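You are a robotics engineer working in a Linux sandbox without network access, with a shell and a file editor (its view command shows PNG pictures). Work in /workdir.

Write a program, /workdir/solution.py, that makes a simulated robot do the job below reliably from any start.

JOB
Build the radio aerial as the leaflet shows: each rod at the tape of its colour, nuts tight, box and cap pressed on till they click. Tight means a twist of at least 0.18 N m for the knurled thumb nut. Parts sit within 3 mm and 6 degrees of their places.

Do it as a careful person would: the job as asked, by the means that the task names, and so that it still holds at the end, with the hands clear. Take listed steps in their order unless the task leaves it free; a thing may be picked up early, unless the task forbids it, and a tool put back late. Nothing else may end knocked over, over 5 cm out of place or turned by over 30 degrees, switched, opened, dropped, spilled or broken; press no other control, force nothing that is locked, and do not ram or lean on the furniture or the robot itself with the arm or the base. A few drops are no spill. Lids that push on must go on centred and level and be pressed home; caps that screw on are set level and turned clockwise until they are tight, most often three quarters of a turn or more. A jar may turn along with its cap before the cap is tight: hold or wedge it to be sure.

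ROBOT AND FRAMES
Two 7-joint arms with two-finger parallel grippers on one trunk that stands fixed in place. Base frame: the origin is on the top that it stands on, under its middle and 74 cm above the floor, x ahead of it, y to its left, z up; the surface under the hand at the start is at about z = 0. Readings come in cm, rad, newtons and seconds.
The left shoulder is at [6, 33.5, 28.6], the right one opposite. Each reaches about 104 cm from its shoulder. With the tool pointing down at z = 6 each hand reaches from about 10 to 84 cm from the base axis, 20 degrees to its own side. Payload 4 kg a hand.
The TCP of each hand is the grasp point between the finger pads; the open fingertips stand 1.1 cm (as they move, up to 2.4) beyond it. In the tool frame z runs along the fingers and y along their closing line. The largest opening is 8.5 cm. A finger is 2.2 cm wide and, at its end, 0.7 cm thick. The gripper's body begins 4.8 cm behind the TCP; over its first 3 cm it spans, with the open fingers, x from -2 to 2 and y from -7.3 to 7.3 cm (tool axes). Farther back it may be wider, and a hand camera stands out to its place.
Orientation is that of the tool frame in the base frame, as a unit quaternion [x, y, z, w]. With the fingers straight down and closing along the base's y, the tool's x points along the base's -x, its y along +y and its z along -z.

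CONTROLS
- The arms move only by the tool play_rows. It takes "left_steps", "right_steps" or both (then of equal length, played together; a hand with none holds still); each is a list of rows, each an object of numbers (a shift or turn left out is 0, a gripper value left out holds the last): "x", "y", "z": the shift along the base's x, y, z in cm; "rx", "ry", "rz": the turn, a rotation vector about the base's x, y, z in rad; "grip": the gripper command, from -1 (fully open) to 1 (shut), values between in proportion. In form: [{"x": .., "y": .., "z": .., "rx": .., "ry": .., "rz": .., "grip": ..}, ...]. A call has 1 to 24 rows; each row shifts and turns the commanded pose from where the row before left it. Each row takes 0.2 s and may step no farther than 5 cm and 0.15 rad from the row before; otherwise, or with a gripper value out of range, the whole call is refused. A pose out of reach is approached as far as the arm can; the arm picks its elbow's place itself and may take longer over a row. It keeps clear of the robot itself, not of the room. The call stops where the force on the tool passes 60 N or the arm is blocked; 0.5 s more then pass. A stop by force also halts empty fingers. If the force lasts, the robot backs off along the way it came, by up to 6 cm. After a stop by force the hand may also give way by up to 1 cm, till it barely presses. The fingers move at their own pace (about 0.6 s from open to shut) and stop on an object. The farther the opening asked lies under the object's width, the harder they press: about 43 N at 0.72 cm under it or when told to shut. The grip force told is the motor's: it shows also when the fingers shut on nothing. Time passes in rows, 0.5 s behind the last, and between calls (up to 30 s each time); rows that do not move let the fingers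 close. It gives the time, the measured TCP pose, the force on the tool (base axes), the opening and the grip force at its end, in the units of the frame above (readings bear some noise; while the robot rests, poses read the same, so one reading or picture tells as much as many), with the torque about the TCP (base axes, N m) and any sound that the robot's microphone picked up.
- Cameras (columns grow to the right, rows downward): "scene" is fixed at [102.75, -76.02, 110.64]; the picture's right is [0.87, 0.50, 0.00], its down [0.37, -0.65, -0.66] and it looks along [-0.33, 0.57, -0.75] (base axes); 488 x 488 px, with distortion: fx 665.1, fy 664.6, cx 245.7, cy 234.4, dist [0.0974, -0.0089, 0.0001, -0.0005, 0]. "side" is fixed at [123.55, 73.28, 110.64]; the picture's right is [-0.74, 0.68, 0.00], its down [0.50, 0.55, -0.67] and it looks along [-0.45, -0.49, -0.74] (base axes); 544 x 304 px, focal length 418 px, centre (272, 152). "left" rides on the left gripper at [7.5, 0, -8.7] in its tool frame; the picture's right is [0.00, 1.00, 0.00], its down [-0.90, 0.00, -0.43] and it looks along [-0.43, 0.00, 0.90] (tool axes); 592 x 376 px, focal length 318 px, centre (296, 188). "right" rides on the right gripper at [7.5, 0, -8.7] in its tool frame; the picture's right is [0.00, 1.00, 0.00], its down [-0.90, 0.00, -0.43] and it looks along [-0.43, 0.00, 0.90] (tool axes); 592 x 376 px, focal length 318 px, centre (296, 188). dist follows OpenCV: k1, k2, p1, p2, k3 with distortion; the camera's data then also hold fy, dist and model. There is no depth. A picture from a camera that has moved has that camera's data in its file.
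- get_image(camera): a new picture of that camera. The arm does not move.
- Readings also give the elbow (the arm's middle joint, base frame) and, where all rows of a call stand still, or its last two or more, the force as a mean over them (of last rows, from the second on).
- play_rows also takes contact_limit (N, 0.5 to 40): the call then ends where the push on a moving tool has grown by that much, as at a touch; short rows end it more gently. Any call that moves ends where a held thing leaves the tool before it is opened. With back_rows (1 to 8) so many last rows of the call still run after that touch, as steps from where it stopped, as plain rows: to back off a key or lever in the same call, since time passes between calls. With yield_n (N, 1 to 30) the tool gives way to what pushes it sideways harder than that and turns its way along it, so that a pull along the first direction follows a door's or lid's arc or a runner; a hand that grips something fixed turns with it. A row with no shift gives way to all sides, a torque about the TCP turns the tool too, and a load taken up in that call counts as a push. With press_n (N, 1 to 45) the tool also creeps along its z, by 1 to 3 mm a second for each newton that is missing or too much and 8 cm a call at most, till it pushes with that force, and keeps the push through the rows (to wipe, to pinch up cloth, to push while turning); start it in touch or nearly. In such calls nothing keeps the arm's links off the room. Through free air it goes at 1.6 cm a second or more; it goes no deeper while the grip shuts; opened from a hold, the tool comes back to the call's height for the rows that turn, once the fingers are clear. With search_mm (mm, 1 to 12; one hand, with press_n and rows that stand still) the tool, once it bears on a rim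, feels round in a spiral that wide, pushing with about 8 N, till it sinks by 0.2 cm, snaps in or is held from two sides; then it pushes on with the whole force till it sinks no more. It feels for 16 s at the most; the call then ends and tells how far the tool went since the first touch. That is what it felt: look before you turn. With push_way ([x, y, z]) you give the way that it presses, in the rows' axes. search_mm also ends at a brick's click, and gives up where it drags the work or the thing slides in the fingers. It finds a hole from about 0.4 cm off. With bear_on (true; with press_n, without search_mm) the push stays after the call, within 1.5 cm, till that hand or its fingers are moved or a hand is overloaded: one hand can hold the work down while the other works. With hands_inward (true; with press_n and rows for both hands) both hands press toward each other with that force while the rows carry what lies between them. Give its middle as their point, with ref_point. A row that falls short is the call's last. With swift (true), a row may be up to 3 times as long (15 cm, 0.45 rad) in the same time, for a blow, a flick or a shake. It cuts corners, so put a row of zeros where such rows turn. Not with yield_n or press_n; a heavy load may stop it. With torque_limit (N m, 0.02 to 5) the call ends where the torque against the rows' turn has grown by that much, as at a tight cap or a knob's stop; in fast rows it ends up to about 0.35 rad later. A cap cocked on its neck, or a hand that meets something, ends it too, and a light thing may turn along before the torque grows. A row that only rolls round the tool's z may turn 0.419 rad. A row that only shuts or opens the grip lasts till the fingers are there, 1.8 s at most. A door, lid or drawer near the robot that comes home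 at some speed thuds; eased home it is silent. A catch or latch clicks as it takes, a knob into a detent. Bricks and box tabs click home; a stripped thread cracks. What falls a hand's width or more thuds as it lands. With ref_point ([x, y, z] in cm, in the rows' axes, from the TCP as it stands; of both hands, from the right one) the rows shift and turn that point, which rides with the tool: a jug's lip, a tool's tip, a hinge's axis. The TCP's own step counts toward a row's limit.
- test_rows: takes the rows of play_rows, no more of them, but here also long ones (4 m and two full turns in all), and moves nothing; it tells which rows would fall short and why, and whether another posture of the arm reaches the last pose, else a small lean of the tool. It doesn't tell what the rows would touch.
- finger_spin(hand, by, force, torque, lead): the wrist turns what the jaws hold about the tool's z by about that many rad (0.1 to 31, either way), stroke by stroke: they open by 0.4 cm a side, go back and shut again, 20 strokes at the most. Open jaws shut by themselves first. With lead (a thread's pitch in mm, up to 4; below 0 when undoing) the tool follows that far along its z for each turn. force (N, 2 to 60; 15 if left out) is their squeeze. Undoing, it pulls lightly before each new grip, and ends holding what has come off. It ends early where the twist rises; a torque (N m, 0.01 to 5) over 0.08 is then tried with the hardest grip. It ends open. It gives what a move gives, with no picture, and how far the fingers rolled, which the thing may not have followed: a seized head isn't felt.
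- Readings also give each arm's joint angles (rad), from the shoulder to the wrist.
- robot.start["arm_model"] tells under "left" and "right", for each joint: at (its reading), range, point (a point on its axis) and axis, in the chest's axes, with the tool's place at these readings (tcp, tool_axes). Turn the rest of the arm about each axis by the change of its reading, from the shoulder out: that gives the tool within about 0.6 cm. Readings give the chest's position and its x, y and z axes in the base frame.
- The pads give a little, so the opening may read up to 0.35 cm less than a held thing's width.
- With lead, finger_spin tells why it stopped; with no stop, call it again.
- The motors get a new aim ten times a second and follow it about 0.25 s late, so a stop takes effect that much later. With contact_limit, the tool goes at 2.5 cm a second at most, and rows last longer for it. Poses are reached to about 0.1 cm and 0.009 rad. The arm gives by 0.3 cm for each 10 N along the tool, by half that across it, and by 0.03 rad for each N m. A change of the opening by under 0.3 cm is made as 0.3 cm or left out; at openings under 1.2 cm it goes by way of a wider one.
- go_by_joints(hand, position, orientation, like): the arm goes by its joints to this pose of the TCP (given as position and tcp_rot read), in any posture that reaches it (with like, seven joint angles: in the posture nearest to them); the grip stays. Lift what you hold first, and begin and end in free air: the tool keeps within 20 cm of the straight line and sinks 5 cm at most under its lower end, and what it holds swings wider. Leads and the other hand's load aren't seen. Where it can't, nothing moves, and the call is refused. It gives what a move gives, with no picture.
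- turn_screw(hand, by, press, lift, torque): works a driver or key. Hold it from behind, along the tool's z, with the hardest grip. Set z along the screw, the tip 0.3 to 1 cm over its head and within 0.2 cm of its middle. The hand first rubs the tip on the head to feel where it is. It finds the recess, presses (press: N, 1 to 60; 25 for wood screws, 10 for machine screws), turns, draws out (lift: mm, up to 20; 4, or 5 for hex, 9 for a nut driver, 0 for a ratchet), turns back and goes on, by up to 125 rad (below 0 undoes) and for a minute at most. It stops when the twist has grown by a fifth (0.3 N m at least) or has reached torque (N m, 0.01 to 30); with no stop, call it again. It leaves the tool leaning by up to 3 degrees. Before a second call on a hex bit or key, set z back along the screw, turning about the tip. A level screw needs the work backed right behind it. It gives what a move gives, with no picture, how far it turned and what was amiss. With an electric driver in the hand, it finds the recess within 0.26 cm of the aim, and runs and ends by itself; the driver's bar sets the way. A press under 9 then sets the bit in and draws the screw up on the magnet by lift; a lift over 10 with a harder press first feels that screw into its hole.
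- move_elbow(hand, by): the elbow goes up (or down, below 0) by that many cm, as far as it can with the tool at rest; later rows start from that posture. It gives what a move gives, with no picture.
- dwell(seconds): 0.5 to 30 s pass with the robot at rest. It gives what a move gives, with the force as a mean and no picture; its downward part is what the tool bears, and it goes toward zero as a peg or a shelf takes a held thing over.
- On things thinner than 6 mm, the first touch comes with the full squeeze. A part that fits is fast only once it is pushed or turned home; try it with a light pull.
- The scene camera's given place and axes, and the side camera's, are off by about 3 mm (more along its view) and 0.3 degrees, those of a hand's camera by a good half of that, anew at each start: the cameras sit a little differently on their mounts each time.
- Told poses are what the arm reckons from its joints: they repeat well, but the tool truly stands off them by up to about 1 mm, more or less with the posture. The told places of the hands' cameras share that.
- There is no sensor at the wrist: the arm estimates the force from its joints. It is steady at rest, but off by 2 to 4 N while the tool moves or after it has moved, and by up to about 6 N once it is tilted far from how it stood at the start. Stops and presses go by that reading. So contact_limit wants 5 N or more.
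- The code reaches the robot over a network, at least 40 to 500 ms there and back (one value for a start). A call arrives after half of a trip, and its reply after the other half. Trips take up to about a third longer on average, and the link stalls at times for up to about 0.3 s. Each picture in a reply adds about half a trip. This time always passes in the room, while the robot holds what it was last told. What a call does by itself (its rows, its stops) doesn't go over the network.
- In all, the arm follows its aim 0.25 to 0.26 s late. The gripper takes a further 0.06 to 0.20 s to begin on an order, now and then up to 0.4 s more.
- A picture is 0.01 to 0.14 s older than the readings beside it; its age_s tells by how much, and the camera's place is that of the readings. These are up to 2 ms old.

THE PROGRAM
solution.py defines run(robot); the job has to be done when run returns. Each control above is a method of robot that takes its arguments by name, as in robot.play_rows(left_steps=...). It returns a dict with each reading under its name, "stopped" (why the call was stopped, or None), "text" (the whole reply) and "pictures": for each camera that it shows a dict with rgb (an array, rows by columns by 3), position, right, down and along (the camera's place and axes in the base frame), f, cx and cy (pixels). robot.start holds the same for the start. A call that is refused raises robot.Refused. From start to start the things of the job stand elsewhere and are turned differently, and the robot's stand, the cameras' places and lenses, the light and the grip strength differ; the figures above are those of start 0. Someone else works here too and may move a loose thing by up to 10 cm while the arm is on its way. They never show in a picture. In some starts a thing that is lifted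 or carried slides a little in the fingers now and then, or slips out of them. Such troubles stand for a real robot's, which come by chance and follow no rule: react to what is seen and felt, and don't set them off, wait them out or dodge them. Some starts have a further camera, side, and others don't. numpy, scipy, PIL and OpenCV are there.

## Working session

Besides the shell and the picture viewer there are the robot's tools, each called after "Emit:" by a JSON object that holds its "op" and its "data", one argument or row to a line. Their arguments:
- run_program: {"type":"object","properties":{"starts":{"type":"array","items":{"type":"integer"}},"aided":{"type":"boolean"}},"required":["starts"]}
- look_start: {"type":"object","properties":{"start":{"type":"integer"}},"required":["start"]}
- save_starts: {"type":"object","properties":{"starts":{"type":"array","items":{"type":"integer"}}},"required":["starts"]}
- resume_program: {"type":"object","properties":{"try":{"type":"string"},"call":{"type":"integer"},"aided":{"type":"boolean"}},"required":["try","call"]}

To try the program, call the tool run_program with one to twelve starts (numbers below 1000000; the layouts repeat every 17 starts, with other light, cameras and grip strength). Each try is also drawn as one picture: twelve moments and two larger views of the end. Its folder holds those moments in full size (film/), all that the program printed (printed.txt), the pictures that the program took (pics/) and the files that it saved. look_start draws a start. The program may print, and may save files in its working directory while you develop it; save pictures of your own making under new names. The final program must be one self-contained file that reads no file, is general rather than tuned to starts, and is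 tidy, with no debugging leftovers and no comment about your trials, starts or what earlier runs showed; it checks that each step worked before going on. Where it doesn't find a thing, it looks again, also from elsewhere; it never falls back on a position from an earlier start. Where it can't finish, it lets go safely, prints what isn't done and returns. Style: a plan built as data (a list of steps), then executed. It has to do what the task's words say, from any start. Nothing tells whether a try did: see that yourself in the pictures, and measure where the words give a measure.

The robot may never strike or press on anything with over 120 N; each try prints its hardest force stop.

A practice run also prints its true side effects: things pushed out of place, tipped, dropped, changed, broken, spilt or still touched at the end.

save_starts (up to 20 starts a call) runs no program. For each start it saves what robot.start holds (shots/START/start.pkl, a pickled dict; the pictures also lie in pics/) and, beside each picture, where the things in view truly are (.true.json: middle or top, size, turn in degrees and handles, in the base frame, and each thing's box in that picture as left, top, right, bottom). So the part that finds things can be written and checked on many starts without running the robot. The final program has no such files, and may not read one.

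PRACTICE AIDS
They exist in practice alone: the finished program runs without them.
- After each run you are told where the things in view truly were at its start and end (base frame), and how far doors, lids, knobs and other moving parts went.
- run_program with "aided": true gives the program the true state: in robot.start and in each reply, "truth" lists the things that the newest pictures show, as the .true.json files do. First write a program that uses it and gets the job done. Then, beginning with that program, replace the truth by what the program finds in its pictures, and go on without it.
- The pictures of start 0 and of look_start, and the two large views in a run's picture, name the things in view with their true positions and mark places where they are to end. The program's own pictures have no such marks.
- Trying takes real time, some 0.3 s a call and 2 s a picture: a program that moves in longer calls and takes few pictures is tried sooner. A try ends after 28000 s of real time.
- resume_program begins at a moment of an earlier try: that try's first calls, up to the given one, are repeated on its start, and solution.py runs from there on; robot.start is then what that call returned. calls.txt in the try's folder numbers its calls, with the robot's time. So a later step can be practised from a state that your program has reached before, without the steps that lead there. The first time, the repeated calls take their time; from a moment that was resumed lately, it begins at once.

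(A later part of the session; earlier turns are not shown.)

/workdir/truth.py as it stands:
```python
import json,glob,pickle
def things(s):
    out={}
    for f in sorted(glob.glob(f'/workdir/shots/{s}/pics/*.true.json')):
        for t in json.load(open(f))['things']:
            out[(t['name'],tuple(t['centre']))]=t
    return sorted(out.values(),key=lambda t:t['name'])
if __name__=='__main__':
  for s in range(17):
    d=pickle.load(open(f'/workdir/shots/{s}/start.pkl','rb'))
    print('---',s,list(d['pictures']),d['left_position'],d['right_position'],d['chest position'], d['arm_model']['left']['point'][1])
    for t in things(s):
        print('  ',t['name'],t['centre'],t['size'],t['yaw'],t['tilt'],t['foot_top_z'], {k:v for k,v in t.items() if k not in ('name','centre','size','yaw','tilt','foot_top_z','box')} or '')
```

```bash
cd /workdir && cat src/80_job.py
```

```text
# ---------------------------------------------------------------- the job

@dataclass(frozen=True, eq=False)
class Step:
    """One part goes down on a post of the aerial."""
    name: str
    kind: Kind
    seat: tuple             # its middle once it is in place: along the boom, and up
    rise: float             # how far above the seat it meets the post's top
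    short: float            # how far above the seat it is let go
    finish: str = "check"   # what is done with it there: "check", "screw" or "snap"

    @property
    def pose(self):
        return shift(self.seat[0], 0, self.seat[1])


def make_plan(tapes):
    """The leaflet's steps; the tapes' colours tell which stud each rod belongs on."""
    studs = dict(zip(tapes, STUDS))
    return ([Step(f"saddle at the {colour} tape", SADDLE, (u, 4.8), 3.6, 0.1) for colour, u in studs.items()]
            + [Step(f"{colour} rod", RODS[colour], (studs[colour], 5.81), 2.85, 0.38) for colour in ("red", "yellow", "green", "blue")]
            + [Step(f"thumb nut on the {colour} rod", NUT, (u, 7.05), 1.75, 0.55, "screw") for colour, u in studs.items()]
            + [Step("feed box", BOX, (PIN, 6.23), 0.8, 0.1, "snap"), Step("weather cap", CAP, (PIN, 8.3), 1.4, 0.1, "snap")])


TRIES = 16                  # for each step
CARRY = 2.8                 # how high a part is lifted to be carried
DRAG = 8.0                  # N
TIGHT = 0.32                # N m
NUDGES = [(0, 0), (0, 0), (0.13, 0), (-0.13, 0), (0, 0.12), (0, -0.12), (0.25, 0), (-0.25, 0)]
SURVEY = [((32, 0), (8, 16)), ((2, 6), (22, 14)), ((-32, -3), (15, 16)), ((-32, 24), (15, 12)), ((-8, -9), (14, 10))]


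class Builder:
    """Carries out the steps, and looks and tries again where one doesn't work."""

    def __init__(self, robot):
        self.robot = robot
        readings = dict(robot.start)
        self.arms = [Arm(robot, name, readings) for name in ("left", "right")]
        self.active = self.arms[0]
        self.bench = None

    # ---- getting about

    def park(self, arm):
        if norm(arm.tool[:3, 3] - arm.parking()[:3, 3]) > 3:
            self.travel(arm, arm.parking())
        if arm.contorted:
            arm.straighten()

    def use(self, arm):
        """Gets the other arm out of this one's way."""
        for other in self.arms:
            if other is not arm:
                self.park(other)
        self.active = arm or self.active

    def travel(self, arm, T):
        way = clear_way(self.bench, arm, arm.stance(T), low=arm.held is not None)
        if way is None:
            raise Trouble(f"there is no clear way for the {arm.name} hand")
        arm.follow(way, 3.0 if arm.held else 4.5)

    def can_go(self, arm, poses):
        way = clear_way(self.bench, arm, arm.stance(poses[0]))
        return way is not None and arm.can_follow(way + [arm.stance(T) for T in poses[1:]])

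    def look_at(self, points, distance, liked=None, variety=0):
        for arm, T in itertools.islice(outlooks(self.bench, self.arms, liked or self.active, points, distance, variety), 12):
            self.use(arm)
            if self.can_go(arm, [T]):
                self.travel(arm, T)
                arm.set_opening(WIDEST if distance > 30 else max(arm.opening, 6.0))
                return arm.look()
        raise Trouble("no hand gets a view of the place")

    # ---- finding things

    def fixed_views(self):
        names = [name for name in self.robot.start["pictures"] if name not in ("left", "right")]
        return [View(self.robot.get_image(camera=name)["pictures"][name]) for name in names]

    def find_bench(self):
        """Finds the board, the leaflet and the parts, and gives the tapes' colours."""
        fixed = [View(picture) for name, picture in self.robot.start["pictures"].items() if name not in ("left", "right")]
        views = fixed + [arm.view for arm in self.arms]
        boom = find_board(views)
        for attempt in range(3):
            if boom is None:
                for arm in self.arms:
                    here, there = arm.now(), arm.stance(shift(4 * attempt, -12 * arm.side * attempt, 3) @ arm.parking())
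                    arm.follow([np.array([*here[:2], max(here[2], there[2]), *here[3:]]), there], 4.5)
                fixed = self.fixed_views()
                views = fixed + [arm.look() for arm in self.arms]
                boom = find_board(views)
        if boom is None:
            raise Trouble("the board with the boom is not to be seen")
        self.bench = Bench(boom, find_leaflet(boom, views))
        for arm in self.arms:
            here = arm.now()
            arm.follow([arm.drawn_in(np.array([*here[:2], max(here[2], 34), *here[3:]]))], 4.5)
        self.use(None)
        fixed = self.fixed_views()
        for variety in range(3):
            views = fixed + [self.view_of(region, 42 - 4 * variety, variety) for region in SURVEY]
            self.bench.boom = refit_boom(self.bench.boom, views[len(fixed):], self.bench.aerial()[1:]).pose
            self.bench.leaflet = find_leaflet(self.bench.boom, views)
            for view in views[len(fixed):]:
                self.bench.update(view)
            tapes = tape_colours(self.bench.boom, views[len(fixed):])
            if tapes:
                return tapes
        raise Trouble("the tapes' colours are not clear")

    def view_of(self, region, distance, variety):
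        (x, y), (half_x, half_y) = region
        points = apply(self.bench.boom, grid(x + np.linspace(-half_x, half_x, 5), y + np.linspace(-half_y, half_y, 5), 2).reshape(-1, 3))
        return self.look_at(points, distance, variety=variety)

    def candidates(self, kind):
        """The loose parts of a kind: least troublesome first, then those that the aerial will hem in, then by the way to the rack."""
        def order(part):
            x, y, _ = apply(inverse(self.bench.boom), part.place)
            return part.failures // 2, min(np.hypot(x - u, y) for u in STUDS) > 7, x
        return sorted((part for part in self.bench.loose if part.kind is kind), key=order)

    def find(self, kind, last_seen):
        """A loose part of this kind; if none is known, it is looked for, first where it was last."""
        regions = [(apply(inverse(self.bench.boom), last_seen)[:2], (13, 13))] if last_seen is not None else []
        for variety, region in itertools.product(range(4), regions + SURVEY):
            if not self.candidates(kind):
                self.bench.update(self.view_of(region, 42 - 3.5 * variety, variety))
        if not self.candidates(kind):
            raise LookupError(f"no loose {kind.name} is to be seen")
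        return self.candidates(kind)[0]

    def inspect(self, part, seat):
        """Looks at a part from close by, with the hand that is likely to take it."""
        liked = max(self.arms, key=lambda arm: (arm.reaches(at(DOWN, part.place + 4 * Z), -7), arm.reaches(at(DOWN, seat[:3, 3] + 7 * Z)),
                                                arm is self.active))
        points, distance = part.place + grid((-3, 0, 3), (-3, 0, 3)).reshape(-1, 3), 21
        if part.kind.name == "rod":
            points, distance = np.vstack([points[::2]] + 3 * [tips(part.kind, part.pose)]), 24
        self.bench.update(self.look_at(points, distance, liked, part.failures), part)
        if part not in self.bench.loose:
            raise Trouble(f"the {part.kind.name} is not where it was")

    # ---- taking and setting down

    def choose(self, planner, moves):
        """The first of the moves that the arm can make."""
        for move in moves:
            pick, put = planner.part.pose @ move.grasp, move.goal @ move.grasp
            self.use(move.arm)
            if self.can_go(move.arm, [backed_off(pick, STAND_OFF), pick, shift(z=4) @ pick, shift(z=5) @ put, put, backed_off(put, 4.5)]):
                return move
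            planner.refusals[move.arm, move.final] += 1
        return None

    def pick(self, part, move):
        arm, planned = move.arm, part.pose
        arm.set_opening(move.opening)
        self.travel(arm, backed_off(part.pose @ move.grasp, STAND_OFF))
        view = arm.look()
        found = self.bench.refit(part, view, Colours(view, self.bench.boom, self.bench.fixtures()), True)
        if found is None:
            self.bench.update(view, part)
            raise Trouble(f"the {part.kind.name} is not where it was")
        part.pose = min((found.pose @ twin for twin in part.kind.twins(72)), key=lambda T: norm(rotvec(T @ inverse(planned))))
        if move.width == TUBE:      # from here, the rod's roll shows less well than it did
            part.pose = at(turn(swing(planned[:3, 1], part.pose[:3, 1] * np.sign(planned[:3, 1] @ part.pose[:3, 1]))) @ planned, part.place)
        T = part.pose @ move.grasp
        beside, above = self.bench.room(make_hand(round(move.opening, 1)), T, self.bench.cloud(part))
        if norm(part.place - planned[:3, 3]) > 1.2 or norm(rotvec(part.pose @ inverse(planned))) > 0.3 or beside < 0:
            raise Trouble(f"the {part.kind.name} lies otherwise than it seemed")
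        T = shift(z=max(0.15 - above, 0)) @ T
        arm.glide(backed_off(T, STAND_OFF - 0.5))
        if arm.creep(T, 0.45) > 0.35:
            raise Trouble(f"the fingers met something on their way to the {part.kind.name}")
        arm.set_opening(move.width - SQUEEZE)
        if not arm.grips or abs(arm.opening - move.width) > 0.25:
            arm.set_opening(max(move.opening, arm.opening + 0.8))
            raise Trouble(f"the fingers did not close on the {part.kind.name} as they should")
        miss = apply(inverse(arm.tool), (part.pose @ move.grasp)[:3, 3])
        arm.held, arm.grasp = part, move.grasp @ shift(-miss[0], 0, -miss[2])
        self.bench.loose.remove(part)
        arm.glide(shift(z=CARRY) @ arm.tool, 1.2)

    def check_grasp(self, arm, view):
        """Measures how the part sits in the fingers. Gives it as a blind for other things."""
        shape, expected = arm.held.kind.shape, view.tool @ inverse(arm.grasp)
        as_taken = fit(shape, expected, [view], (0.3, 0.02, 0.008, 0.003, 0.006, 0.003), reaches=(6, 4, 3, 2, 2), axes=view.tool)
        starts = [as_taken.pose]
        if as_taken.share < 0.6:
            starts += [at(turn(pitch * view.tool[:3, 1]) @ expected, expected[:3, 3] + view.tool[:3, :3] @ (x, 0, z))
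                       for x in (-0.5, 0, 0.5) for z in (-0.4, 0, 0.4, 0.8) for pitch in (-0.25, 0, 0.25)]
        slid = max((fit(shape, T, [view], (0.5, 0.02, 0.3, 0.005, 0.2, 0.005), reaches=(5, 4, 3, 2, 2), axes=view.tool) for T in starts), key=merit)
        differs = norm(slid.pose[:3, 3] - as_taken.pose[:3, 3]) > 0.25 or angle(slid.pose[:3, 2], as_taken.pose[:3, 2]) > 0.08
        found = slid if differs and slid.share > max(as_taken.share + 0.15, 0.55) else as_taken
        if found.share > 0.35:
            arm.grasp = inverse(found.pose) @ view.tool
        return [(shape, view.tool @ inverse(arm.grasp))]

    def let_go(self, arm, gap=1.0):
        """Opens the fingers and draws them back. Gives the part, at the pose where it was let go."""
        part, arm.held = arm.held, None
        part.pose = arm.tool @ inverse(arm.grasp)
        arm.set_opening(arm.opening + gap)
        return part

    def put_down(self, arm, goal):
        self.travel(arm, shift(z=CARRY) @ goal @ arm.grasp)
        view = arm.look()
        self.bench.update(view, held=self.check_grasp(arm, view))
        if self.bench.room(arm.held.kind.shape, goal, self.bench.cloud(fixed=False))[0] < 0.8:
            raise Trouble("the place to set the part down is taken")
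        arm.glide(shift(z=1.5) @ goal @ arm.grasp)
        arm.creep(shift(z=-0.25) @ goal @ arm.grasp, 0.2)
        part = self.let_go(arm)
        part.pose, part.seen_from = at(goal, (*part.place[:2], goal[2, 3])), 21
        self.bench.loose.append(part)
        arm.glide(backed_off(arm.tool, STAND_OFF))

    def drag(self, planner):
        """Draws a hemmed-in part out with the fingertips. Tells whether there was a way to."""
        for arm, T, slide in itertools.islice(planner.drags(), planner.part.failures % 3, 12):
            self.use(arm)
            arm.set_opening(0)
            if self.can_go(arm, [backed_off(T, STAND_OFF), T, shift(*slide) @ T]):
                self.travel(arm, backed_off(T, STAND_OFF))
                arm.creep(backed_off(T, 0.5), 0.45)
                if arm.creep(shift(z=-0.8) @ T, 0.15) > 0.15:
                    steps = round(norm(slide) / 0.35)
                    arm.play([{"x": float(slide[0] / steps), "y": float(slide[1] / steps)}] * steps, press_n=DRAG, push_way=[0, 0, -1])
                    planner.part.pose = shift(*slide) @ planner.part.pose
                arm.glide(backed_off(shift(z=0.5) @ arm.tool, 4.5))
                return True
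        return False

    # ---- mounting

    def seat(self, step, near):
        """The part's pose on its seat, turned as nearly as may be like the pose near."""
        T = self.bench.boom @ step.pose
        for below, local in self.bench.mounted.items():
            if step.kind.name == "rod" and below.kind is SADDLE and below.seat[0] == step.seat[0]:
                T = at(self.bench.boom @ local, T[:3, 3])
        if step.kind.round:
            return at(turn(swing(near[:3, 2], T[:3, 2])) @ near, T[:3, 3])
        return min((T @ twin for twin in step.kind.twins()), key=lambda T: norm(rotvec(T @ inverse(near))))

    def thread_on(self, arm, step, goal):
        """Lowers the held part over its post. At a touch it backs off, measures again and tries a little to the side."""
        height = step.rise + 1.3
        self.travel(arm, shift(z=height) @ self.seat(step, goal) @ arm.grasp)
        for attempt, nudge in enumerate(NUDGES):
            view = arm.look()
            if not self.bench.track_boom(view, self.check_grasp(arm, view)):
                raise Trouble("the boom is not where it was")
            seated = self.seat(step, goal) @ arm.grasp
            seated = shift(*(seated[:3, :2] @ nudge * (1, 1, 0))) @ seated
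            above = lambda: arm.tool[2, 3] - seated[2, 3]
            for level in (height - 0.3, height - 0.7, height - 1.0):
                if level > step.rise + 0.2 or level == height - 0.3:
                    arm.creep(shift(z=level) @ seated, 0.2)
            if above() > step.rise - 0.4:
                arm.creep(shift(z=max(step.rise - 0.5, step.short)) @ seated, 0.1)
            for _ in range(3):
                before = above()
                if step.short + 0.15 < before < step.rise - 0.3:
                    arm.creep(shift(z=step.short) @ seated, 0.2)
                if above() > before - 0.15:
                    break
            if above() < step.short + (0.22 if attempt < 2 else min(0.7, (step.rise - step.short) / 2)):     # it may have slid in the fingers
                return
            height = above() + 1.0
            arm.glide(shift(z=1.0) @ arm.tool, 0.5)
        raise Trouble(f"the {step.kind.name} does not go on")

    def measure_seated(self, arm, step, expected):
        """Looks at a part on its post, and gives its pose in the boom's frame, or None if it isn't there."""
        view = arm.look()
        self.bench.track_boom(view)
        seat, blinds = self.seat(step, expected), self.bench.aerial(without=step)
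        fits = [fit(step.kind.shape, shift(z=z) @ seat, [view], (0.03, 0.03, 0.5, 0.01, 0.01, 0.06), blinds, (4, 3, 2, 2))
                for z in (0, 0.3, 0.6, 0.9)]
        found = max(fits, key=merit)
        return inverse(self.bench.boom) @ found.pose if found.share > 0.4 else None

    def go_over(self, place, opening, twist):
        """Brings a hand, pointing straight down, to this place. Gives the arm."""
        for arm in sorted(self.arms, key=lambda arm: arm is not self.active):
            stances = [arm.stance(at(turn(a * Z) @ DOWN, place)) for a in np.arange(12) * np.pi / 6]
            middle = np.mean([stance[6] for stance in stances])
            for stance in sorted(stances, key=lambda stance: abs(stance[6] - arm.now()[6] - twist)):
                T = tool_at(stance)
                if abs(stance[6] - middle) < 1.7 and arm.reaches(T):
                    self.use(arm)
                    arm.set_opening(opening)
                    if self.can_go(arm, [T]):
                        self.travel(arm, T)
                        return arm
        raise Trouble("no hand gets over the place")

    def look_over(self, step, opening):
        """Brings a hand over a mounted part and measures it. Gives the arm, and the part's pose in the boom's frame."""
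        expected = self.bench.boom @ self.bench.mounted[step]
        for twist in (0, 1.2, -1.2):
            arm = self.go_over(expected[:3, 3] + (step.kind.size[2] / 2 + 6) * Z, opening, twist)
            local = self.measure_seated(arm, step, expected)
            if local is not None:
                return arm, local
        del self.bench.mounted[step]
        raise Trouble(f"the {step.kind.name} is not on its post")

    def screw(self, step):
        """Runs the nut down and tightens it."""
        arm, local = self.look_over(step, 4.0)
        grip = (NUT.hold - NUT.depths[0] + fingertip(NUT.size[0])) * Z
        T = at(turn(swing(arm.tool[:3, 2], -Z)) @ arm.tool, apply(self.bench.boom, (step.seat[0], 0, local[2, 3])) + grip)
        for level in (1.5, 0.4, 0):
            arm.creep(shift(z=level) @ T, 0.4)
        for _ in range(5):
            stopped = arm.call("finger_spin", hand=arm.name, by=31.0, torque=TIGHT, lead=1.0)
            if stopped:
                break
        arm.set_opening(4.0)
        arm.glide(shift(z=4.5) @ arm.tool)
        if "twist" not in (stopped or "") or self.look_over(step, 4.0)[1][2, 3] > step.seat[1] + 0.25:
            raise Trouble("the nut does not tighten")

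    def press(self, arm, forces, further=0):
        """Presses down with growing force, and at last so many small steps further, till a click is heard."""
        down = [0, 0, -1]
        for force in forces:
            if not arm.clicked:
                arm.play([{}] * 6, press_n=force, push_way=down)
        if further and not arm.clicked:
            arm.play([{"z": -0.1}] * further)
        arm.play([{}] * 7, press_n=5, push_way=down)

    def snap(self, step):
        """Presses a part home with the shut fingertips."""
        if self.active.clicked:
            return
        arm, _ = self.look_over(step, 4.0)
        top = apply(self.bench.boom, (step.seat[0], 0, step.kind.shape.bounds[1][2] + step.seat[1]))
        T = at(turn(swing(arm.tool[:3, 2], -Z)) @ arm.tool, top + fingertip(0) * Z)
        arm.set_opening(0)
        arm.glide(shift(z=2) @ T)
        arm.creep(T, 0.2)
        self.press(arm, (25, 35, 45), further=5)
        arm.glide(shift(z=3.5) @ arm.tool)
        if not arm.clicked:
            raise Trouble(f"the {step.kind.name} does not click")

    def check(self, step):
        """Makes sure that a part has sunk down to its seat."""
        local = self.measure_seated(self.active, step, self.bench.boom @ self.bench.mounted[step])
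        if local is None or local[2, 3] > step.seat[1] + 0.3:
            _, local = self.look_over(step, 4.0)
        if local[2, 3] > step.seat[1] + 0.3:
            del self.bench.mounted[step]
            self.bench.loose.append(Part(step.kind, self.bench.boom @ local, 21))
            raise Trouble(f"the {step.kind.name} does not sit as it should")
        self.bench.mounted[step] = at(flattened(step.kind, local), step.pose[:3, 3])

    def mount(self, arm, step, goal):
        """Sets the held part on its post, and presses it if it snaps on."""
        self.thread_on(arm, step, goal)
        if step.finish == "snap":
            arm.set_opening(0)
            self.press(arm, (14, 20, 26))
        part = self.let_go(arm)
        self.bench.mounted[step] = inverse(self.bench.boom) @ self.seat(step, part.pose)
        arm.glide(backed_off(arm.tool, 4.5))

    # ---- a whole step

    def advance(self, part, step):
        """Makes one move: the part to its seat or to a better place, or a neighbour out of its way."""
        seat = shift(z=step.short) @ self.bench.boom @ step.pose
        self.inspect(part, seat)
        planner = Planner(self.bench, self.arms, self.active, part)
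        move = self.choose(planner, planner.first_moves(seat))
        if move is None and part.failures and part.kind.name != "rod" and self.drag(planner):
            return
        others = [other for other in self.bench.loose if other is not part and norm(other.place - part.place) < 9]
        if move is None and others and part.failures:
            part = min(others, key=lambda other: norm(other.place - part.place))
            self.inspect(part, part.pose)
            planner = Planner(self.bench, self.arms, self.active, part)
            move = self.choose(planner, planner.moves_aside())
        if move is None:
            raise Trouble(f"no hand can take the {part.kind.name}")
        self.pick(part, move)
        if move.final:
            self.mount(move.arm, step, move.goal)
        else:
            self.put_down(move.arm, move.goal)

    def recover(self):
        """Gets the working hand free, and sets down what it holds."""
        arm = self.active
        if arm.tool[2, 3] < 12.5:
            arm.rise(min(5, 13 - arm.tool[2, 3]))
        if arm.held:
            planner = Planner(self.bench, [arm], arm, arm.held)
            for goal in itertools.islice(planner.resting_places(arm), 12):
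                if self.can_go(arm, [shift(z=5) @ goal @ arm.grasp, goal @ arm.grasp]):
                    return self.put_down(arm, goal)
            raise Trouble(f"there is no place to set the {arm.held.kind.name} down")
        if arm.contorted:
            self.park(arm)

    def do(self, step):
        part, last_seen, trouble = None, None, None
        for arm in self.arms:
            arm.clicked = False
        for _ in range(TRIES):
            try:
                if trouble:
                    self.recover()
                if step in self.bench.mounted:
                    return getattr(self, step.finish)(step)
                if trouble or part not in self.bench.loose:
                    part = self.find(step.kind, last_seen)
                trouble = None
                self.advance(part, step)
            except (Trouble, self.robot.Refused) as error:
                trouble = error
                if part is not None:
                    part.failures, part.seen_from = part.failures + 1, CLOSE + 1
                    last_seen = part.place if part in self.bench.loose else self.active.tool[:3, 3]
        raise LookupError(str(trouble))

    def withdraw(self):
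        """Sets down what is held and takes both hands clear of the aerial."""
        for act in (self.recover, lambda: self.use(None)):
            try:
                act()
            except (Trouble, self.robot.Refused) as error:
                print(f"While withdrawing: {error}.")


def run(robot):
    builder = Builder(robot)
    try:
        plan = make_plan(builder.find_bench())
    except (Trouble, robot.Refused) as error:
        print(f"Nothing is done: {error}.")
        return
    for index, step in enumerate(plan):
        try:
            builder.do(step)
        except LookupError as error:
            print(f"Not done ({error}): " + ", ".join(left.name for left in plan[index:]) + ".")
            break
    else:
        print("The aerial is built.")
    builder.withdraw()
```

```bash
cd /workdir && time timeout 560 python3 mock.py 0 0 3 7 2>&1 | tail -20
```

```text
0 cpu 11 robot 542 calls 278  |S r(17/0) |S r |S r(15/15) |S l |R l(15/0) |R l(15/0) |R l(15/0) |R l(15/0) |N r |N r |N r |N l |B r |C r
3 cpu 11 robot 520 calls 276  |S r |S r |S r |S r |R l(15/0) |R l(15/0) |R l(15/0) |R l(15/0) |N r |N r |N r |N r |B r |C r
7 cpu 12 robot 635 calls 321  |S l |S l(15/15) |S r |S r(15/15) |R l* l(19/15) |R l(21/15) |R l*(33/32) l(19/15) |R l(21/15) |N r |N r |N r |N l |B r*(30/60) r |C r
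real	0m34.461s
user	0m34.452s
sys	0m0.133s
```

```bash
cd /workdir && cp aerial.py solution.py && mkdir -p versions && cp aerial.py versions/v020.py
```

```text
(no output)
```

Emit:
{"op": "run_program", "data": {
  "starts": [46,47,48,49]
}}

```text
start 46: the program ran to its end; ended at 1423 s after 474 calls; force stops 0; side effects: none; picture: runs/020_start46/film.png
truly, at the start (base frame, cm): rod saddle middle [68.8, 0.0, 2.0], turned 50.0 degrees; red-tipped rod middle [53.0, 48.0, 2.6], turned 90.0 degrees; rod saddle middle [50.9, -18.6, 2.0], turned 64.0 degrees; yellow-tipped rod middle [53.0, 38.4, 2.6], turned 90.0 degrees; rod saddle middle [58.2, -2.2, 2.0], turned 161.0 degrees; green-tipped rod middle [53.0, 52.8, 2.6], turned 90.0 degrees; rod saddle middle [22.0, -9.8, 1.1], turned -92.0 degrees; blue-tipped rod middle [53.0, 43.2, 2.6], turned 90.0 degrees; knurled thumb nut middle [68.1, -21.6, 1.6], turned -14.0 degrees; knurled thumb nut middle [55.9, -22.0, 1.6], turned -86.0 degrees; knurled thumb nut middle [51.5, -13.4, 1.6], turned -123.0 degrees; knurled thumb nut middle [43.6, -11.6, 1.6], turned 178.0 degrees; feed box middle [45.5, -30.8, 2.5], turned -160.0 degrees; weather cap middle [56.1, -32.6, 1.2], turned 179.0 degrees; aerial boom middle [53.0, 13.0, 5.3], turned 90.0 degrees; aerial leaflet middle [23.7, 23.1, 13.3], turned 89.0 degrees
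truly, at the end (base frame, cm): rod saddle middle [53.0, 29.9, 4.8], turned 90.0 degrees; red-tipped rod middle [53.0, -4.0, 5.8], turned 90.0 degrees; rod saddle middle [53.0, 6.0, 4.8], turned 90.0 degrees; yellow-tipped rod middle [53.0, 6.0, 5.8], turned 90.0 degrees; rod saddle middle [53.0, -4.0, 4.8], turned 90.0 degrees; green-tipped rod middle [53.0, 17.9, 5.8], turned 90.0 degrees; rod saddle middle [53.1, 17.9, 4.8], turned -90.0 degrees; blue-tipped rod middle [53.0, 29.9, 5.8], turned 90.0 degrees; knurled thumb nut middle [53.0, 6.0, 7.0], turned -36.0 degrees; knurled thumb nut middle [53.0, -4.0, 7.0], turned -94.0 degrees; knurled thumb nut middle [53.0, 18.0, 7.0], turned -132.0 degrees; knurled thumb nut middle [53.0, 30.0, 7.0], turned 158.0 degrees; feed box middle [53.0, 12.0, 6.2], turned -90.0 degrees; weather cap middle [53.0, 12.0, 8.3], turned -131.0 degrees
The aerial is built.

start 47: the program ran to its end; ended at 943 s after 595 calls; force stops 0; side effects: none; picture: runs/020_start47/film.png
truly, at the start (base frame, cm): rod saddle middle [71.9, -19.1, 2.0], turned 158.0 degrees; red-tipped rod middle [58.0, 43.0, 2.6], turned 90.0 degrees; rod saddle middle [73.8, 3.3, 2.0], turned 143.0 degrees; yellow-tipped rod middle [58.0, 33.4, 2.6], turned 90.0 degrees; rod saddle middle [68.0, 1.2, 2.0], turned 6.0 degrees; green-tipped rod middle [58.0, 47.8, 2.6], turned 90.0 degrees; rod saddle middle [45.8, -8.7, 2.0], turned -89.0 degrees; blue-tipped rod middle [58.0, 38.2, 2.6], turned 90.0 degrees; knurled thumb nut middle [68.5, -25.5, 1.6], turned 90.0 degrees; knurled thumb nut middle [62.0, -26.9, 1.6], turned 173.0 degrees; knurled thumb nut middle [56.1, -22.0, 1.6], turned 70.0 degrees; knurled thumb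 nut middle [26.4, -23.7, 0.7], turned -15.0 degrees; feed box middle [53.0, -31.5, 3.4], turned 90.0 degrees; weather cap middle [63.0, -31.5, 1.9], turned 90.0 degrees; aerial leaflet middle [27.7, 12.4, 13.3], turned 96.0 degrees; aerial boom middle [58.0, 8.0, 5.3], turned 90.0 degrees
truly, at the end (base frame, cm): rod saddle middle [58.0, -9.1, 4.8], turned 88.0 degrees; red-tipped rod middle [58.1, -9.1, 5.8], turned 88.0 degrees; rod saddle middle [57.9, 24.9, 4.8], turned 90.0 degrees; yellow-tipped rod middle [58.1, 1.1, 5.8], turned 90.0 degrees; rod saddle middle [58.0, 12.9, 4.8], turned 90.0 degrees; green-tipped rod middle [58.0, 12.9, 5.8], turned 90.0 degrees; rod saddle middle [58.0, 1.0, 4.8], turned -90.0 degrees; blue-tipped rod middle [57.9, 24.9, 5.8], turned 90.0 degrees; knurled thumb nut middle [57.1, -4.4, 5.2], turned -57.0 degrees; knurled thumb nut middle [58.1, -19.5, 1.6], turned 134.0 degrees; knurled thumb nut middle [58.1, -5.2, 6.5], turned 81.0 degrees; knurled thumb nut middle [58.6, -6.8, 5.7], turned -3.0 degrees; feed box middle [53.0, -31.5, 3.4], turned 90.0 degrees; weather cap middle [63.0, -31.5, 1.9], turned 90.0 degrees; jar of marmalade middle [9.0, 55.0, 17.0], turned -10.0 degrees
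Not done (the boom is not where it was): thumb nut on the red rod, thumb nut on the yellow rod, thumb nut on the green rod, thumb nut on the blue rod, feed box, weather cap.

start 48: the program ran to its end; ended at 1589 s after 514 calls; force stops 0; side effects: none; picture: runs/020_start48/film.png
truly, at the start (base frame, cm): rod saddle middle [59.6, -6.8, 2.0], turned -77.0 degrees; red-tipped rod middle [58.0, 53.0, 2.6], turned 90.0 degrees; rod saddle middle [58.5, -22.2, 2.0], turned -169.0 degrees; yellow-tipped rod middle [58.0, 43.4, 2.6], turned 90.0 degrees; rod saddle middle [62.7, -1.7, 2.0], turned 121.0 degrees; green-tipped rod middle [58.0, 57.8, 2.6], turned 90.0 degrees; rod saddle middle [43.2, -20.3, 2.0], turned 23.0 degrees; blue-tipped rod middle [58.0, 48.2, 2.6], turned 90.0 degrees; knurled thumb nut middle [73.3, -18.8, 1.6], turned 35.0 degrees; knurled thumb nut middle [59.3, -14.8, 1.6], turned 41.0 degrees; knurled thumb nut middle [54.5, -15.5, 1.6], turned 90.0 degrees; knurled thumb nut middle [46.4, -2.9, 1.6], turned 120.0 degrees; feed box middle [53.0, -21.5, 3.4], turned 90.0 degrees; weather cap middle [64.9, -24.6, 1.9], turned 56.0 degrees; aerial leaflet middle [29.1, 24.1, 13.3], turned 88.0 degrees; aerial boom middle [58.0, 18.0, 5.3], turned 90.0 degrees
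truly, at the end (base frame, cm): rod saddle middle [58.0, 34.8, 4.8], turned -91.0 degrees; red-tipped rod middle [58.0, 0.9, 5.8], turned 90.0 degrees; rod saddle middle [58.1, 10.8, 4.8], turned -90.0 degrees; yellow-tipped rod middle [58.1, 10.8, 5.8], turned 90.0 degrees; rod saddle middle [58.0, 0.9, 4.8], turned 90.0 degrees; green-tipped rod middle [58.0, 22.8, 5.8], turned 89.0 degrees; rod saddle middle [58.1, 22.8, 4.8], turned 89.0 degrees; blue-tipped rod middle [58.1, 34.8, 5.8], turned 89.0 degrees; knurled thumb nut middle [58.1, 10.9, 7.0], turned 38.0 degrees; knurled thumb nut middle [58.1, 22.9, 7.0], turned 30.0 degrees; knurled thumb nut middle [58.1, 0.9, 7.0], turned 77.0 degrees; knurled thumb nut middle [58.1, 34.9, 7.0], turned 101.0 degrees; feed box middle [58.1, 16.9, 6.2], turned 90.0 degrees; weather cap middle [58.1, 16.9, 8.3], turned 51.0 degrees; aerial leaflet middle [29.1, 24.1, 13.3], turned 88.0 degrees; jar of marmalade middle [9.0, 65.0, 17.0], turned -10.0 degrees
The aerial is built.

start 49: the program ran to its end; ended at 1688 s after 597 calls; force stops 0; side effects: none; picture: runs/020_start49/film.png
truly, at the start (base frame, cm): rod saddle middle [74.8, -15.9, 1.6], turned 100.0 degrees; red-tipped rod middle [58.0, 43.0, 2.6], turned 90.0 degrees; rod saddle middle [68.3, 2.9, 2.0], turned -126.0 degrees; yellow-tipped rod middle [58.0, 33.4, 2.6], turned 90.0 degrees; rod saddle middle [75.1, -0.1, 1.6], turned 49.0 degrees; green-tipped rod middle [58.0, 47.8, 2.6], turned 90.0 degrees; rod saddle middle [31.8, -16.1, 1.1], turned -166.0 degrees; blue-tipped rod middle [58.0, 38.2, 2.6], turned 90.0 degrees; knurled thumb nut middle [70.3, -28.5, 1.6], turned 137.0 degrees; knurled thumb nut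 middle [58.4, -15.3, 1.6], turned 123.0 degrees; knurled thumb nut middle [54.5, -25.5, 1.6], turned 90.0 degrees; knurled thumb nut middle [45.2, -27.8, 1.6], turned -127.0 degrees; feed box middle [53.0, -31.5, 3.4], turned 90.0 degrees; weather cap middle [58.3, -33.4, 1.9], turned -61.0 degrees; aerial leaflet middle [27.3, 11.7, 13.3], turned 92.0 degrees; aerial boom middle [58.0, 8.0, 5.3], turned 90.0 degrees
truly, at the end (base frame, cm): rod saddle middle [58.0, 1.0, 4.8], turned 90.0 degrees; red-tipped rod middle [58.1, -8.9, 5.8], turned 90.0 degrees; rod saddle middle [58.1, 25.1, 4.8], turned -90.0 degrees; yellow-tipped rod middle [58.1, 1.0, 5.8], turned 90.0 degrees; rod saddle middle [58.1, 13.1, 4.8], turned 90.0 degrees; green-tipped rod middle [58.1, 13.1, 5.8], turned 90.0 degrees; rod saddle middle [58.1, -8.9, 4.8], turned -90.0 degrees; blue-tipped rod middle [58.1, 25.1, 5.8], turned 89.0 degrees; knurled thumb nut middle [58.1, 25.1, 7.0], turned 173.0 degrees; knurled thumb nut middle [58.1, 13.1, 7.0], turned -122.0 degrees; knurled thumb nut middle [58.1, 1.1, 7.0], turned 71.0 degrees; knurled thumb nut middle [58.1, -8.9, 7.0], turned -150.0 degrees; feed box middle [58.1, 7.1, 6.2], turned 90.0 degrees; weather cap middle [58.1, 7.1, 8.3], turned -75.0 degrees; jar of marmalade middle [9.0, 55.0, 17.0], turned -10.0 degrees
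The aerial is built.
```

View /workdir/runs/020_start47/film.png

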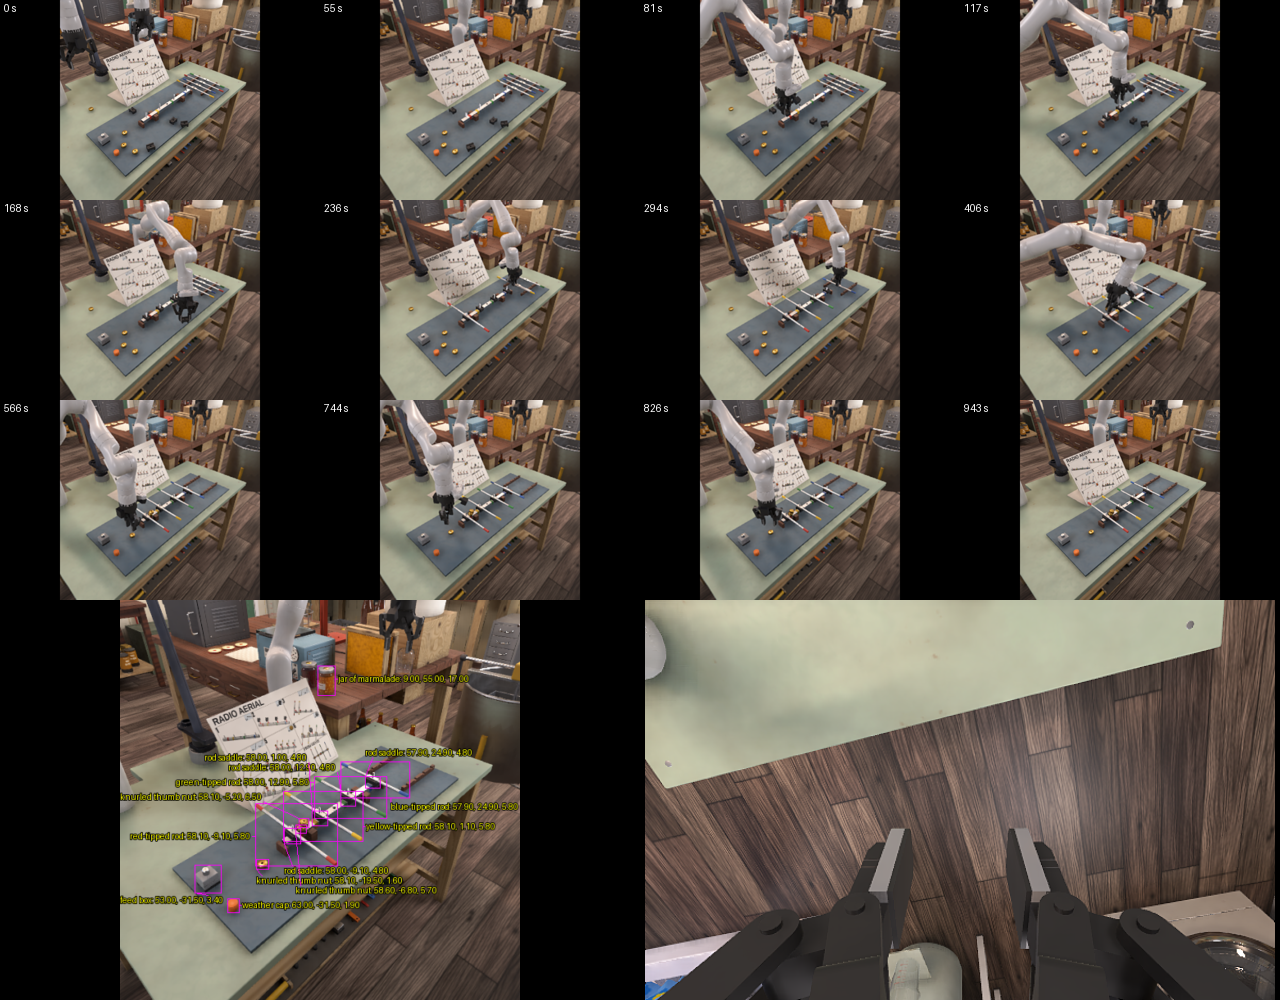

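```bash
cd /workdir; ls runs/020_start47 runs/020_start47/pics | head -20; ls runs/020_start47/pics | wc -l; sed -n 1,3p runs/020_start47/calls.txt | cut -c1-300; cat devlog.py
```

```text
runs/020_start47:
calls.txt
film
film.png
pics
printed.txt
solution.py

runs/020_start47/pics:
000_left.json
000_left.png
000_right.json
000_right.png
000_scene.json
000_scene.png
000_side.json
000_side.png
006_scene.json
006_scene.png
007_side.json
228
1 12.9 s play_rows
2 16.4 s play_rows
3 23.1 s go_by_joints
"""Development wrapper: logs what the program does, saves its state, and restores it for resumed tries."""
import os,sys,time,pickle,io,traceback,json
import numpy as np, cv2
cv2.setNumThreads(1)
import aerial as A
from aerial import *
np.set_printoptions(precision=2,suppress=True,linewidth=200)
KINDS={'saddle':SADDLE,'nut':NUT,'box':BOX,'cap':CAP,**RODS}
KN={id(v):k for k,v in KINDS.items()}
class P(pickle.Pickler):
    def persistent_id(s,o):
        if isinstance(o,Kind): return KN[id(o)]
class U(pickle.Unpickler):
    def persistent_load(s,k): return KINDS[k]
def dump(o,f): P(open(f,'wb')).dump(o)
def undump(f): return U(open(f,'rb')).load()
G=type('G',(),{})(); G.n=0; G.t=0; G.truth=[]; G.log=None; G.b=None; G.plan=None; G.pic=None
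def log(*a):
    if G.log: print(f'{G.n:4d} {G.t:6.1f}',*a,file=G.log,flush=True)
class Proxy:
    def __init__(s,r): s.r=r; s.start=r.start; s.Refused=r.Refused
    def __getattr__(s,name):
        def f(**k):
            G.n+=1
            try: rep=getattr(s.r,name)(**k)
            except s.Refused as e: log('   REFUSED',name,e); raise
            G.t=rep.get('time',G.t)
            if name=='get_image':
                G.truth=rep.get('truth',[]); G.pic=(k['camera'],rep['pictures'][k['camera']])
                if G.b and G.b.bench: save(f'st/{G.n:04d}_look.pkl',G.pic)
            elif name=='test_rows':
                if 'fall short' in rep['text']: log('   . test_rows',rep['text'][:250].replace('\n',' '))
            else:
                h=k.get('hand') or ('left' if 'left_steps' in k else 'right'); rows=k.get(h+'_steps',[])
                o={a:b for a,b in k.items() if 'steps' not in a and a!='hand'}
                log('   .',name[:6],h[0],len(rows),o or '','p',np.array(rep[h+'_position']),'F',rep[h+'_contact_force'],'w',rep[h+'_gripper_width'],'g',rep[h+'_gripper_force'],'q7',rep[h+'_joint angles'][6],('STOP '+rep['stopped']) if rep['stopped'] else '',('HEARD '+str(rep['heard'])) if rep.get('heard') else '')
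                if name=='finger_spin': log('   .',[l for l in rep['text'].split('\n') if not l.startswith(('hardest','stops so','time','left','right','chest'))])
            return rep
        return f
def save(f,pic=None,**k):
    b=G.b
    if pic: pic=(pic[0],{**pic[1],'rgb':cv2.imencode('.png',np.asarray(pic[1]['rgb']))[1]})
    dump(dict(bench=b.bench,plan=G.plan,n=G.n,active=b.active.name,pic=pic,truth=G.truth,readings={k:v for k,v in b.arms[0].readings.items() if k!='pictures'},
              arms=[{k:v for k,v in vars(a).items() if k not in('robot','readings','view')} for a in b.arms],**k),f)
def desc(kind,T):
    s=f'{KN[id(kind)]} {T[:3,3]} yaw {np.degrees(np.arctan2(T[1,0],T[0,0])):.0f} tilt {np.degrees(tilt(T)):.0f}'
    c=[t for t in G.truth if (KN[id(kind)]+'-' if kind.name=='rod' else kind.name) in t['name']]
    if c:
        t=min(c,key=lambda t:norm(t['centre']-T[:3,3])); s+=f"  (err {T[:3,3]-t['centre']} true yaw {t['yaw']} tilt {t['tilt']})"
    return s
def bdesc(T):
    s=f'boom {T[:3,3]} yaw {np.degrees(np.arctan2(T[1,0],T[0,0])):.2f}'
    for t in G.truth:
        if 'boom' in t['name']: s+=f" true {t['centre']} {t['yaw']} {t['tilt']}"
    return s
def wrap_(cls,name,before=None,after=None):
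    if not hasattr(cls,name): return
    f=getattr(cls,name)
    def g(*a,**k):
        if before: before(*a,**k)
        r=f(*a,**k)
        if after: after(r,*a,**k)
        return r
    setattr(cls,name,g)
def tinit(s,m):
    Exception.__init__(s,m); fr=sys._getframe(1); log('TROUBLE',m,'@',fr.f_code.co_name,'<',fr.f_back.f_code.co_name,'<',fr.f_back.f_back.f_code.co_name)
Trouble.__init__=tinit
old={}
def upd0(s,*a,**k): old.clear(); old.update({p:p.pose for p in s.loose})
def upd1(r,s,*a,**k):
    for p in old:
        if p not in s.loose: log('  - gone',desc(p.kind,p.pose))
    for p in s.loose:
        if p not in old: log('  + new',desc(p.kind,p.pose))
        elif norm(p.place-old[p][:3,3])>0.5 or norm(rotvec(p.pose@inverse(old[p])))>0.3: log('  ~ moved',desc(p.kind,p.pose))
def pick0(s,part,m):
    log('pick',m.arm.name,'final' if m.final else f'to {m.goal[:3,3]}',desc(part.kind,part.pose),f'lean {np.degrees(tilt(part.pose@m.grasp@DOWN)):.0f}/{np.degrees(tilt(m.goal@m.grasp@DOWN)):.0f} open {m.opening:.1f} width {m.width}')
def grasp0(s,arm,view): G.g=arm.grasp
def grasp1(r,s,arm,view):
    d=inverse(arm.grasp)@G.g; log('  grasp moved',(inverse(arm.grasp)-inverse(G.g))[:3,3],np.degrees(rotvec(inverse(arm.grasp)@G.g)),desc(arm.held.kind,view.tool@inverse(arm.grasp)))
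def do0(s,step):
    log('==== STEP',step.name,f'cpu {time.process_time():.0f}'); save(f'st/{G.n:04d}_step.pkl',step=G.plan.index(step))
def install():
    wrap_(Bench,'update',upd0,upd1)
    wrap_(Bench,'refit',None,lambda r,s,part,view,col,thorough: thorough and log('  refit',desc(part.kind,r.pose) if r else f'{part.kind.name} None',f'share {r.share:.2f}' if r else ''))
    wrap_(Bench,'track_boom',None,lambda r,s,*a,**k: log('  track',r,bdesc(s.boom)))
    wrap_(Builder,'pick',pick0)
    wrap_(Builder,'check_grasp',grasp0,grasp1)
    wrap_(Builder,'measure_seated',None,lambda r,s,arm,step,e: log('  seated',None if r is None else f'local {r[:3,3]} '+desc(step.kind,s.bench.boom@r)))
    wrap_(Builder,'find_bench',None,lambda r,s: log('bench',r,bdesc(s.bench.boom),'leaflet',s.bench.leaflet[:3,3]))
    wrap_(Builder,'do',do0)
    for n in('recover','put_down','thread_on','screw','snap','withdraw','view_of'): wrap_(Builder,n,lambda *a,n=n,**k: log(' >',n))
    mp=A.make_plan
    def make_plan(t): G.plan=mp(t); return G.plan if G.upto is None else G.plan[:G.upto]
    A.make_plan=make_plan
    init=Builder.__init__
    def binit(s,robot): init(s,robot); G.b=s; log('calibration',[a.camera_error[:3,3] for a in s.arms])
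    Builder.__init__=binit
def run(robot,resume=None,upto=None,then=None):
    os.makedirs('st',exist_ok=True); G.log=open('log.txt','w'); G.upto=upto; install(); robot=Proxy(robot)
    try:
        if resume is None: A.run(robot)
        else:
            st=undump(resume); G.n=st['n']; G.plan=st['plan']; n=resume.split('_start')[1].split('/')[0]
            now=robot.start; robot.start=pickle.load(open(os.path.dirname(resume)+'/start.pkl','rb')); pickle.dump(robot.start,open('st/start.pkl','wb'))
            b=Builder(robot); b.bench=st['bench']; b.arms[0].readings.update(st['readings'])
            for a,v in zip(b.arms,st['arms']): vars(a).update(v)
            b.active=[a for a in b.arms if a.name==st['active']][0]
            if then: then(b,st)
            else:
                for step in G.plan[st['step']:upto]: b.do(step)
                b.withdraw()
    except BaseException:
        log('CRASH',traceback.format_exc()); print(traceback.format_exc()[-600:])
    finally:
        if resume is None: pickle.dump(robot.start,open('st/start.pkl','wb'))
        log('END',f'cpu {time.process_time():.0f}')
```

```bash
cd /workdir && cp aerial.py versions/safe.py && ls runs/020_start47/pics/*.png | sed 's/.*\///' | tr '\n' ' ' ; echo; awk '{print $1,$2,$4}' runs/020_start47/calls.txt | sed -n '200,300p' | tr '\n' ';'
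```

```text
000_left.png 000_right.png 000_scene.png 000_side.png 006_scene.png 007_side.png 010_left.png 014_left.png 017_left.png 021_left.png 024_left.png 029_right.png 034_right.png 042_right.png 052_right.png 056_right.png 061_right.png 069_right.png 078_right.png 083_right.png 088_right.png 095_right.png 105_right.png 109_left.png 114_left.png 122_left.png 131_left.png 136_left.png 140_left.png 148_left.png 157_left.png 162_left.png 166_left.png 173_left.png 182_left.png 186_left.png 190_left.png 197_left.png 206_left.png 210_left.png 214_left.png 225_left.png 228_left.png 232_left.png 239_left.png 248_left.png 252_left.png 258_left.png 267_left.png 272_right.png 276_right.png 283_right.png 292_right.png 298_right.png 303_right.png 307_right.png 313_right.png 317_right.png 321_right.png 329_right.png 337_right.png 341_right.png 348_right.png 360_right.png 363_right.png 366_right.png 370_right.png 377_left.png 384_left.png 396_left.png 399_left.png 402_left.png 406_left.png 412_right.png 418_right.png 422_right.png 431_right.png 435_right.png 441_right.png 446_right.png 454_right.png 458_right.png 464_right.png 469_right.png 478_right.png 482_right.png 489_right.png 500_right.png 503_right.png 506_right.png 510_right.png 515_right.png 521_right.png 525_right.png 533_right.png 538_right.png 544_right.png 548_right.png 556_right.png 561_right.png 567_right.png 571_right.png 580_right.png 585_right.png 591_right.png 595_right.png 603_right.png 607_right.png 614_right.png 618_right.png 627_right.png 631_right.png 638_right.png 642_right.png 
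200 309.4 play_rows;201 309.4 get_image;202 310.7 play_rows;203 313.6 play_rows;204 314.6 play_rows;205 315.9 play_rows;206 317.1 play_rows;207 317.1 get_image;208 318.2 play_rows;209 320.6 play_rows;210 321.9 play_rows;211 323.3 play_rows;212 323.4 test_rows;213 325.9 play_rows;214 327.1 play_rows;215 327.1 get_image;216 327.5 test_rows;217 328.7 play_rows;218 331.2 play_rows;219 331.3 get_image;220 332.5 play_rows;221 335.4 play_rows;222 336.4 play_rows;223 337.7 play_rows;224 340.2 play_rows;225 340.2 get_image;226 341.2 play_rows;227 342.4 play_rows;228 343.3 play_rows;229 345.5 play_rows;230 348.0 play_rows;231 349.0 play_rows;232 350.3 play_rows;233 350.3 get_image;234 354.1 play_rows;235 354.1 test_rows;236 356.7 play_rows;237 357.6 play_rows;238 357.6 get_image;239 360.9 test_rows;240 362.0 play_rows;241 363.2 play_rows;242 363.2 get_image;243 364.5 play_rows;244 367.5 play_rows;245 368.6 play_rows;246 369.9 play_rows;247 374.8 play_rows;248 374.9 get_image;249 376.8 play_rows;250 378.0 play_rows;251 378.9 play_rows;252 381.0 play_rows;253 382.6 play_rows;254 383.8 play_rows;255 384.9 play_rows;256 384.9 get_image;257 386.7 play_rows;258 388.3 play_rows;259 389.6 play_rows;260 391.2 play_rows;261 392.4 play_rows;262 392.4 get_image;263 394.1 play_rows;264 395.9 play_rows;265 397.2 play_rows;266 398.4 play_rows;267 398.4 get_image;268 400.1 play_rows;269 402.0 play_rows;270 403.1 play_rows;271 403.2 get_image;272 405.7 play_rows;273 406.6 play_rows;274 409.0 play_rows;275 410.1 play_rows;276 410.2 get_image;277 411.3 play_rows;278 413.8 play_rows;279 415.0 play_rows;280 415.0 get_image;281 416.1 play_rows;282 419.3 play_rows;283 420.4 play_rows;284 420.4 get_image;285 421.8 play_rows;286 424.1 play_rows;287 425.2 play_rows;288 426.4 play_rows;289 426.5 test_rows;290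 430.6 play_rows;291 430.6 get_image;292 434.8 play_rows;293 437.4 play_rows;294 438.5 play_rows;295 439.9 play_rows;296 440.0 test_rows;297 441.9 play_rows;298 442.9 play_rows;299 442.9 get_image;300 444.2 test_rows;
```

```bash
cd /workdir && cat > mont.py <<'E'
import sys,glob,cv2,numpy as np
d=sys.argv[1]; ims=[]
for n in sys.argv[2:]:
    f=glob.glob(f'runs/{d}/pics/{int(n):03d}_*.png')[0]; im=cv2.resize(cv2.imread(f),(592,376)); cv2.putText(im,n,(5,20),0,0.7,(0,255,255),2); ims.append(im)
while len(ims)%3: ims.append(np.zeros_like(ims[0]))
cv2.imwrite('view/a.png',np.vstack([np.hstack(ims[i:i+3]) for i in range(0,len(ims),3)]))
E
python3 mont.py 020_start47 267 276 283 292 298 303 307 313 329
```

```text
(no output)
```

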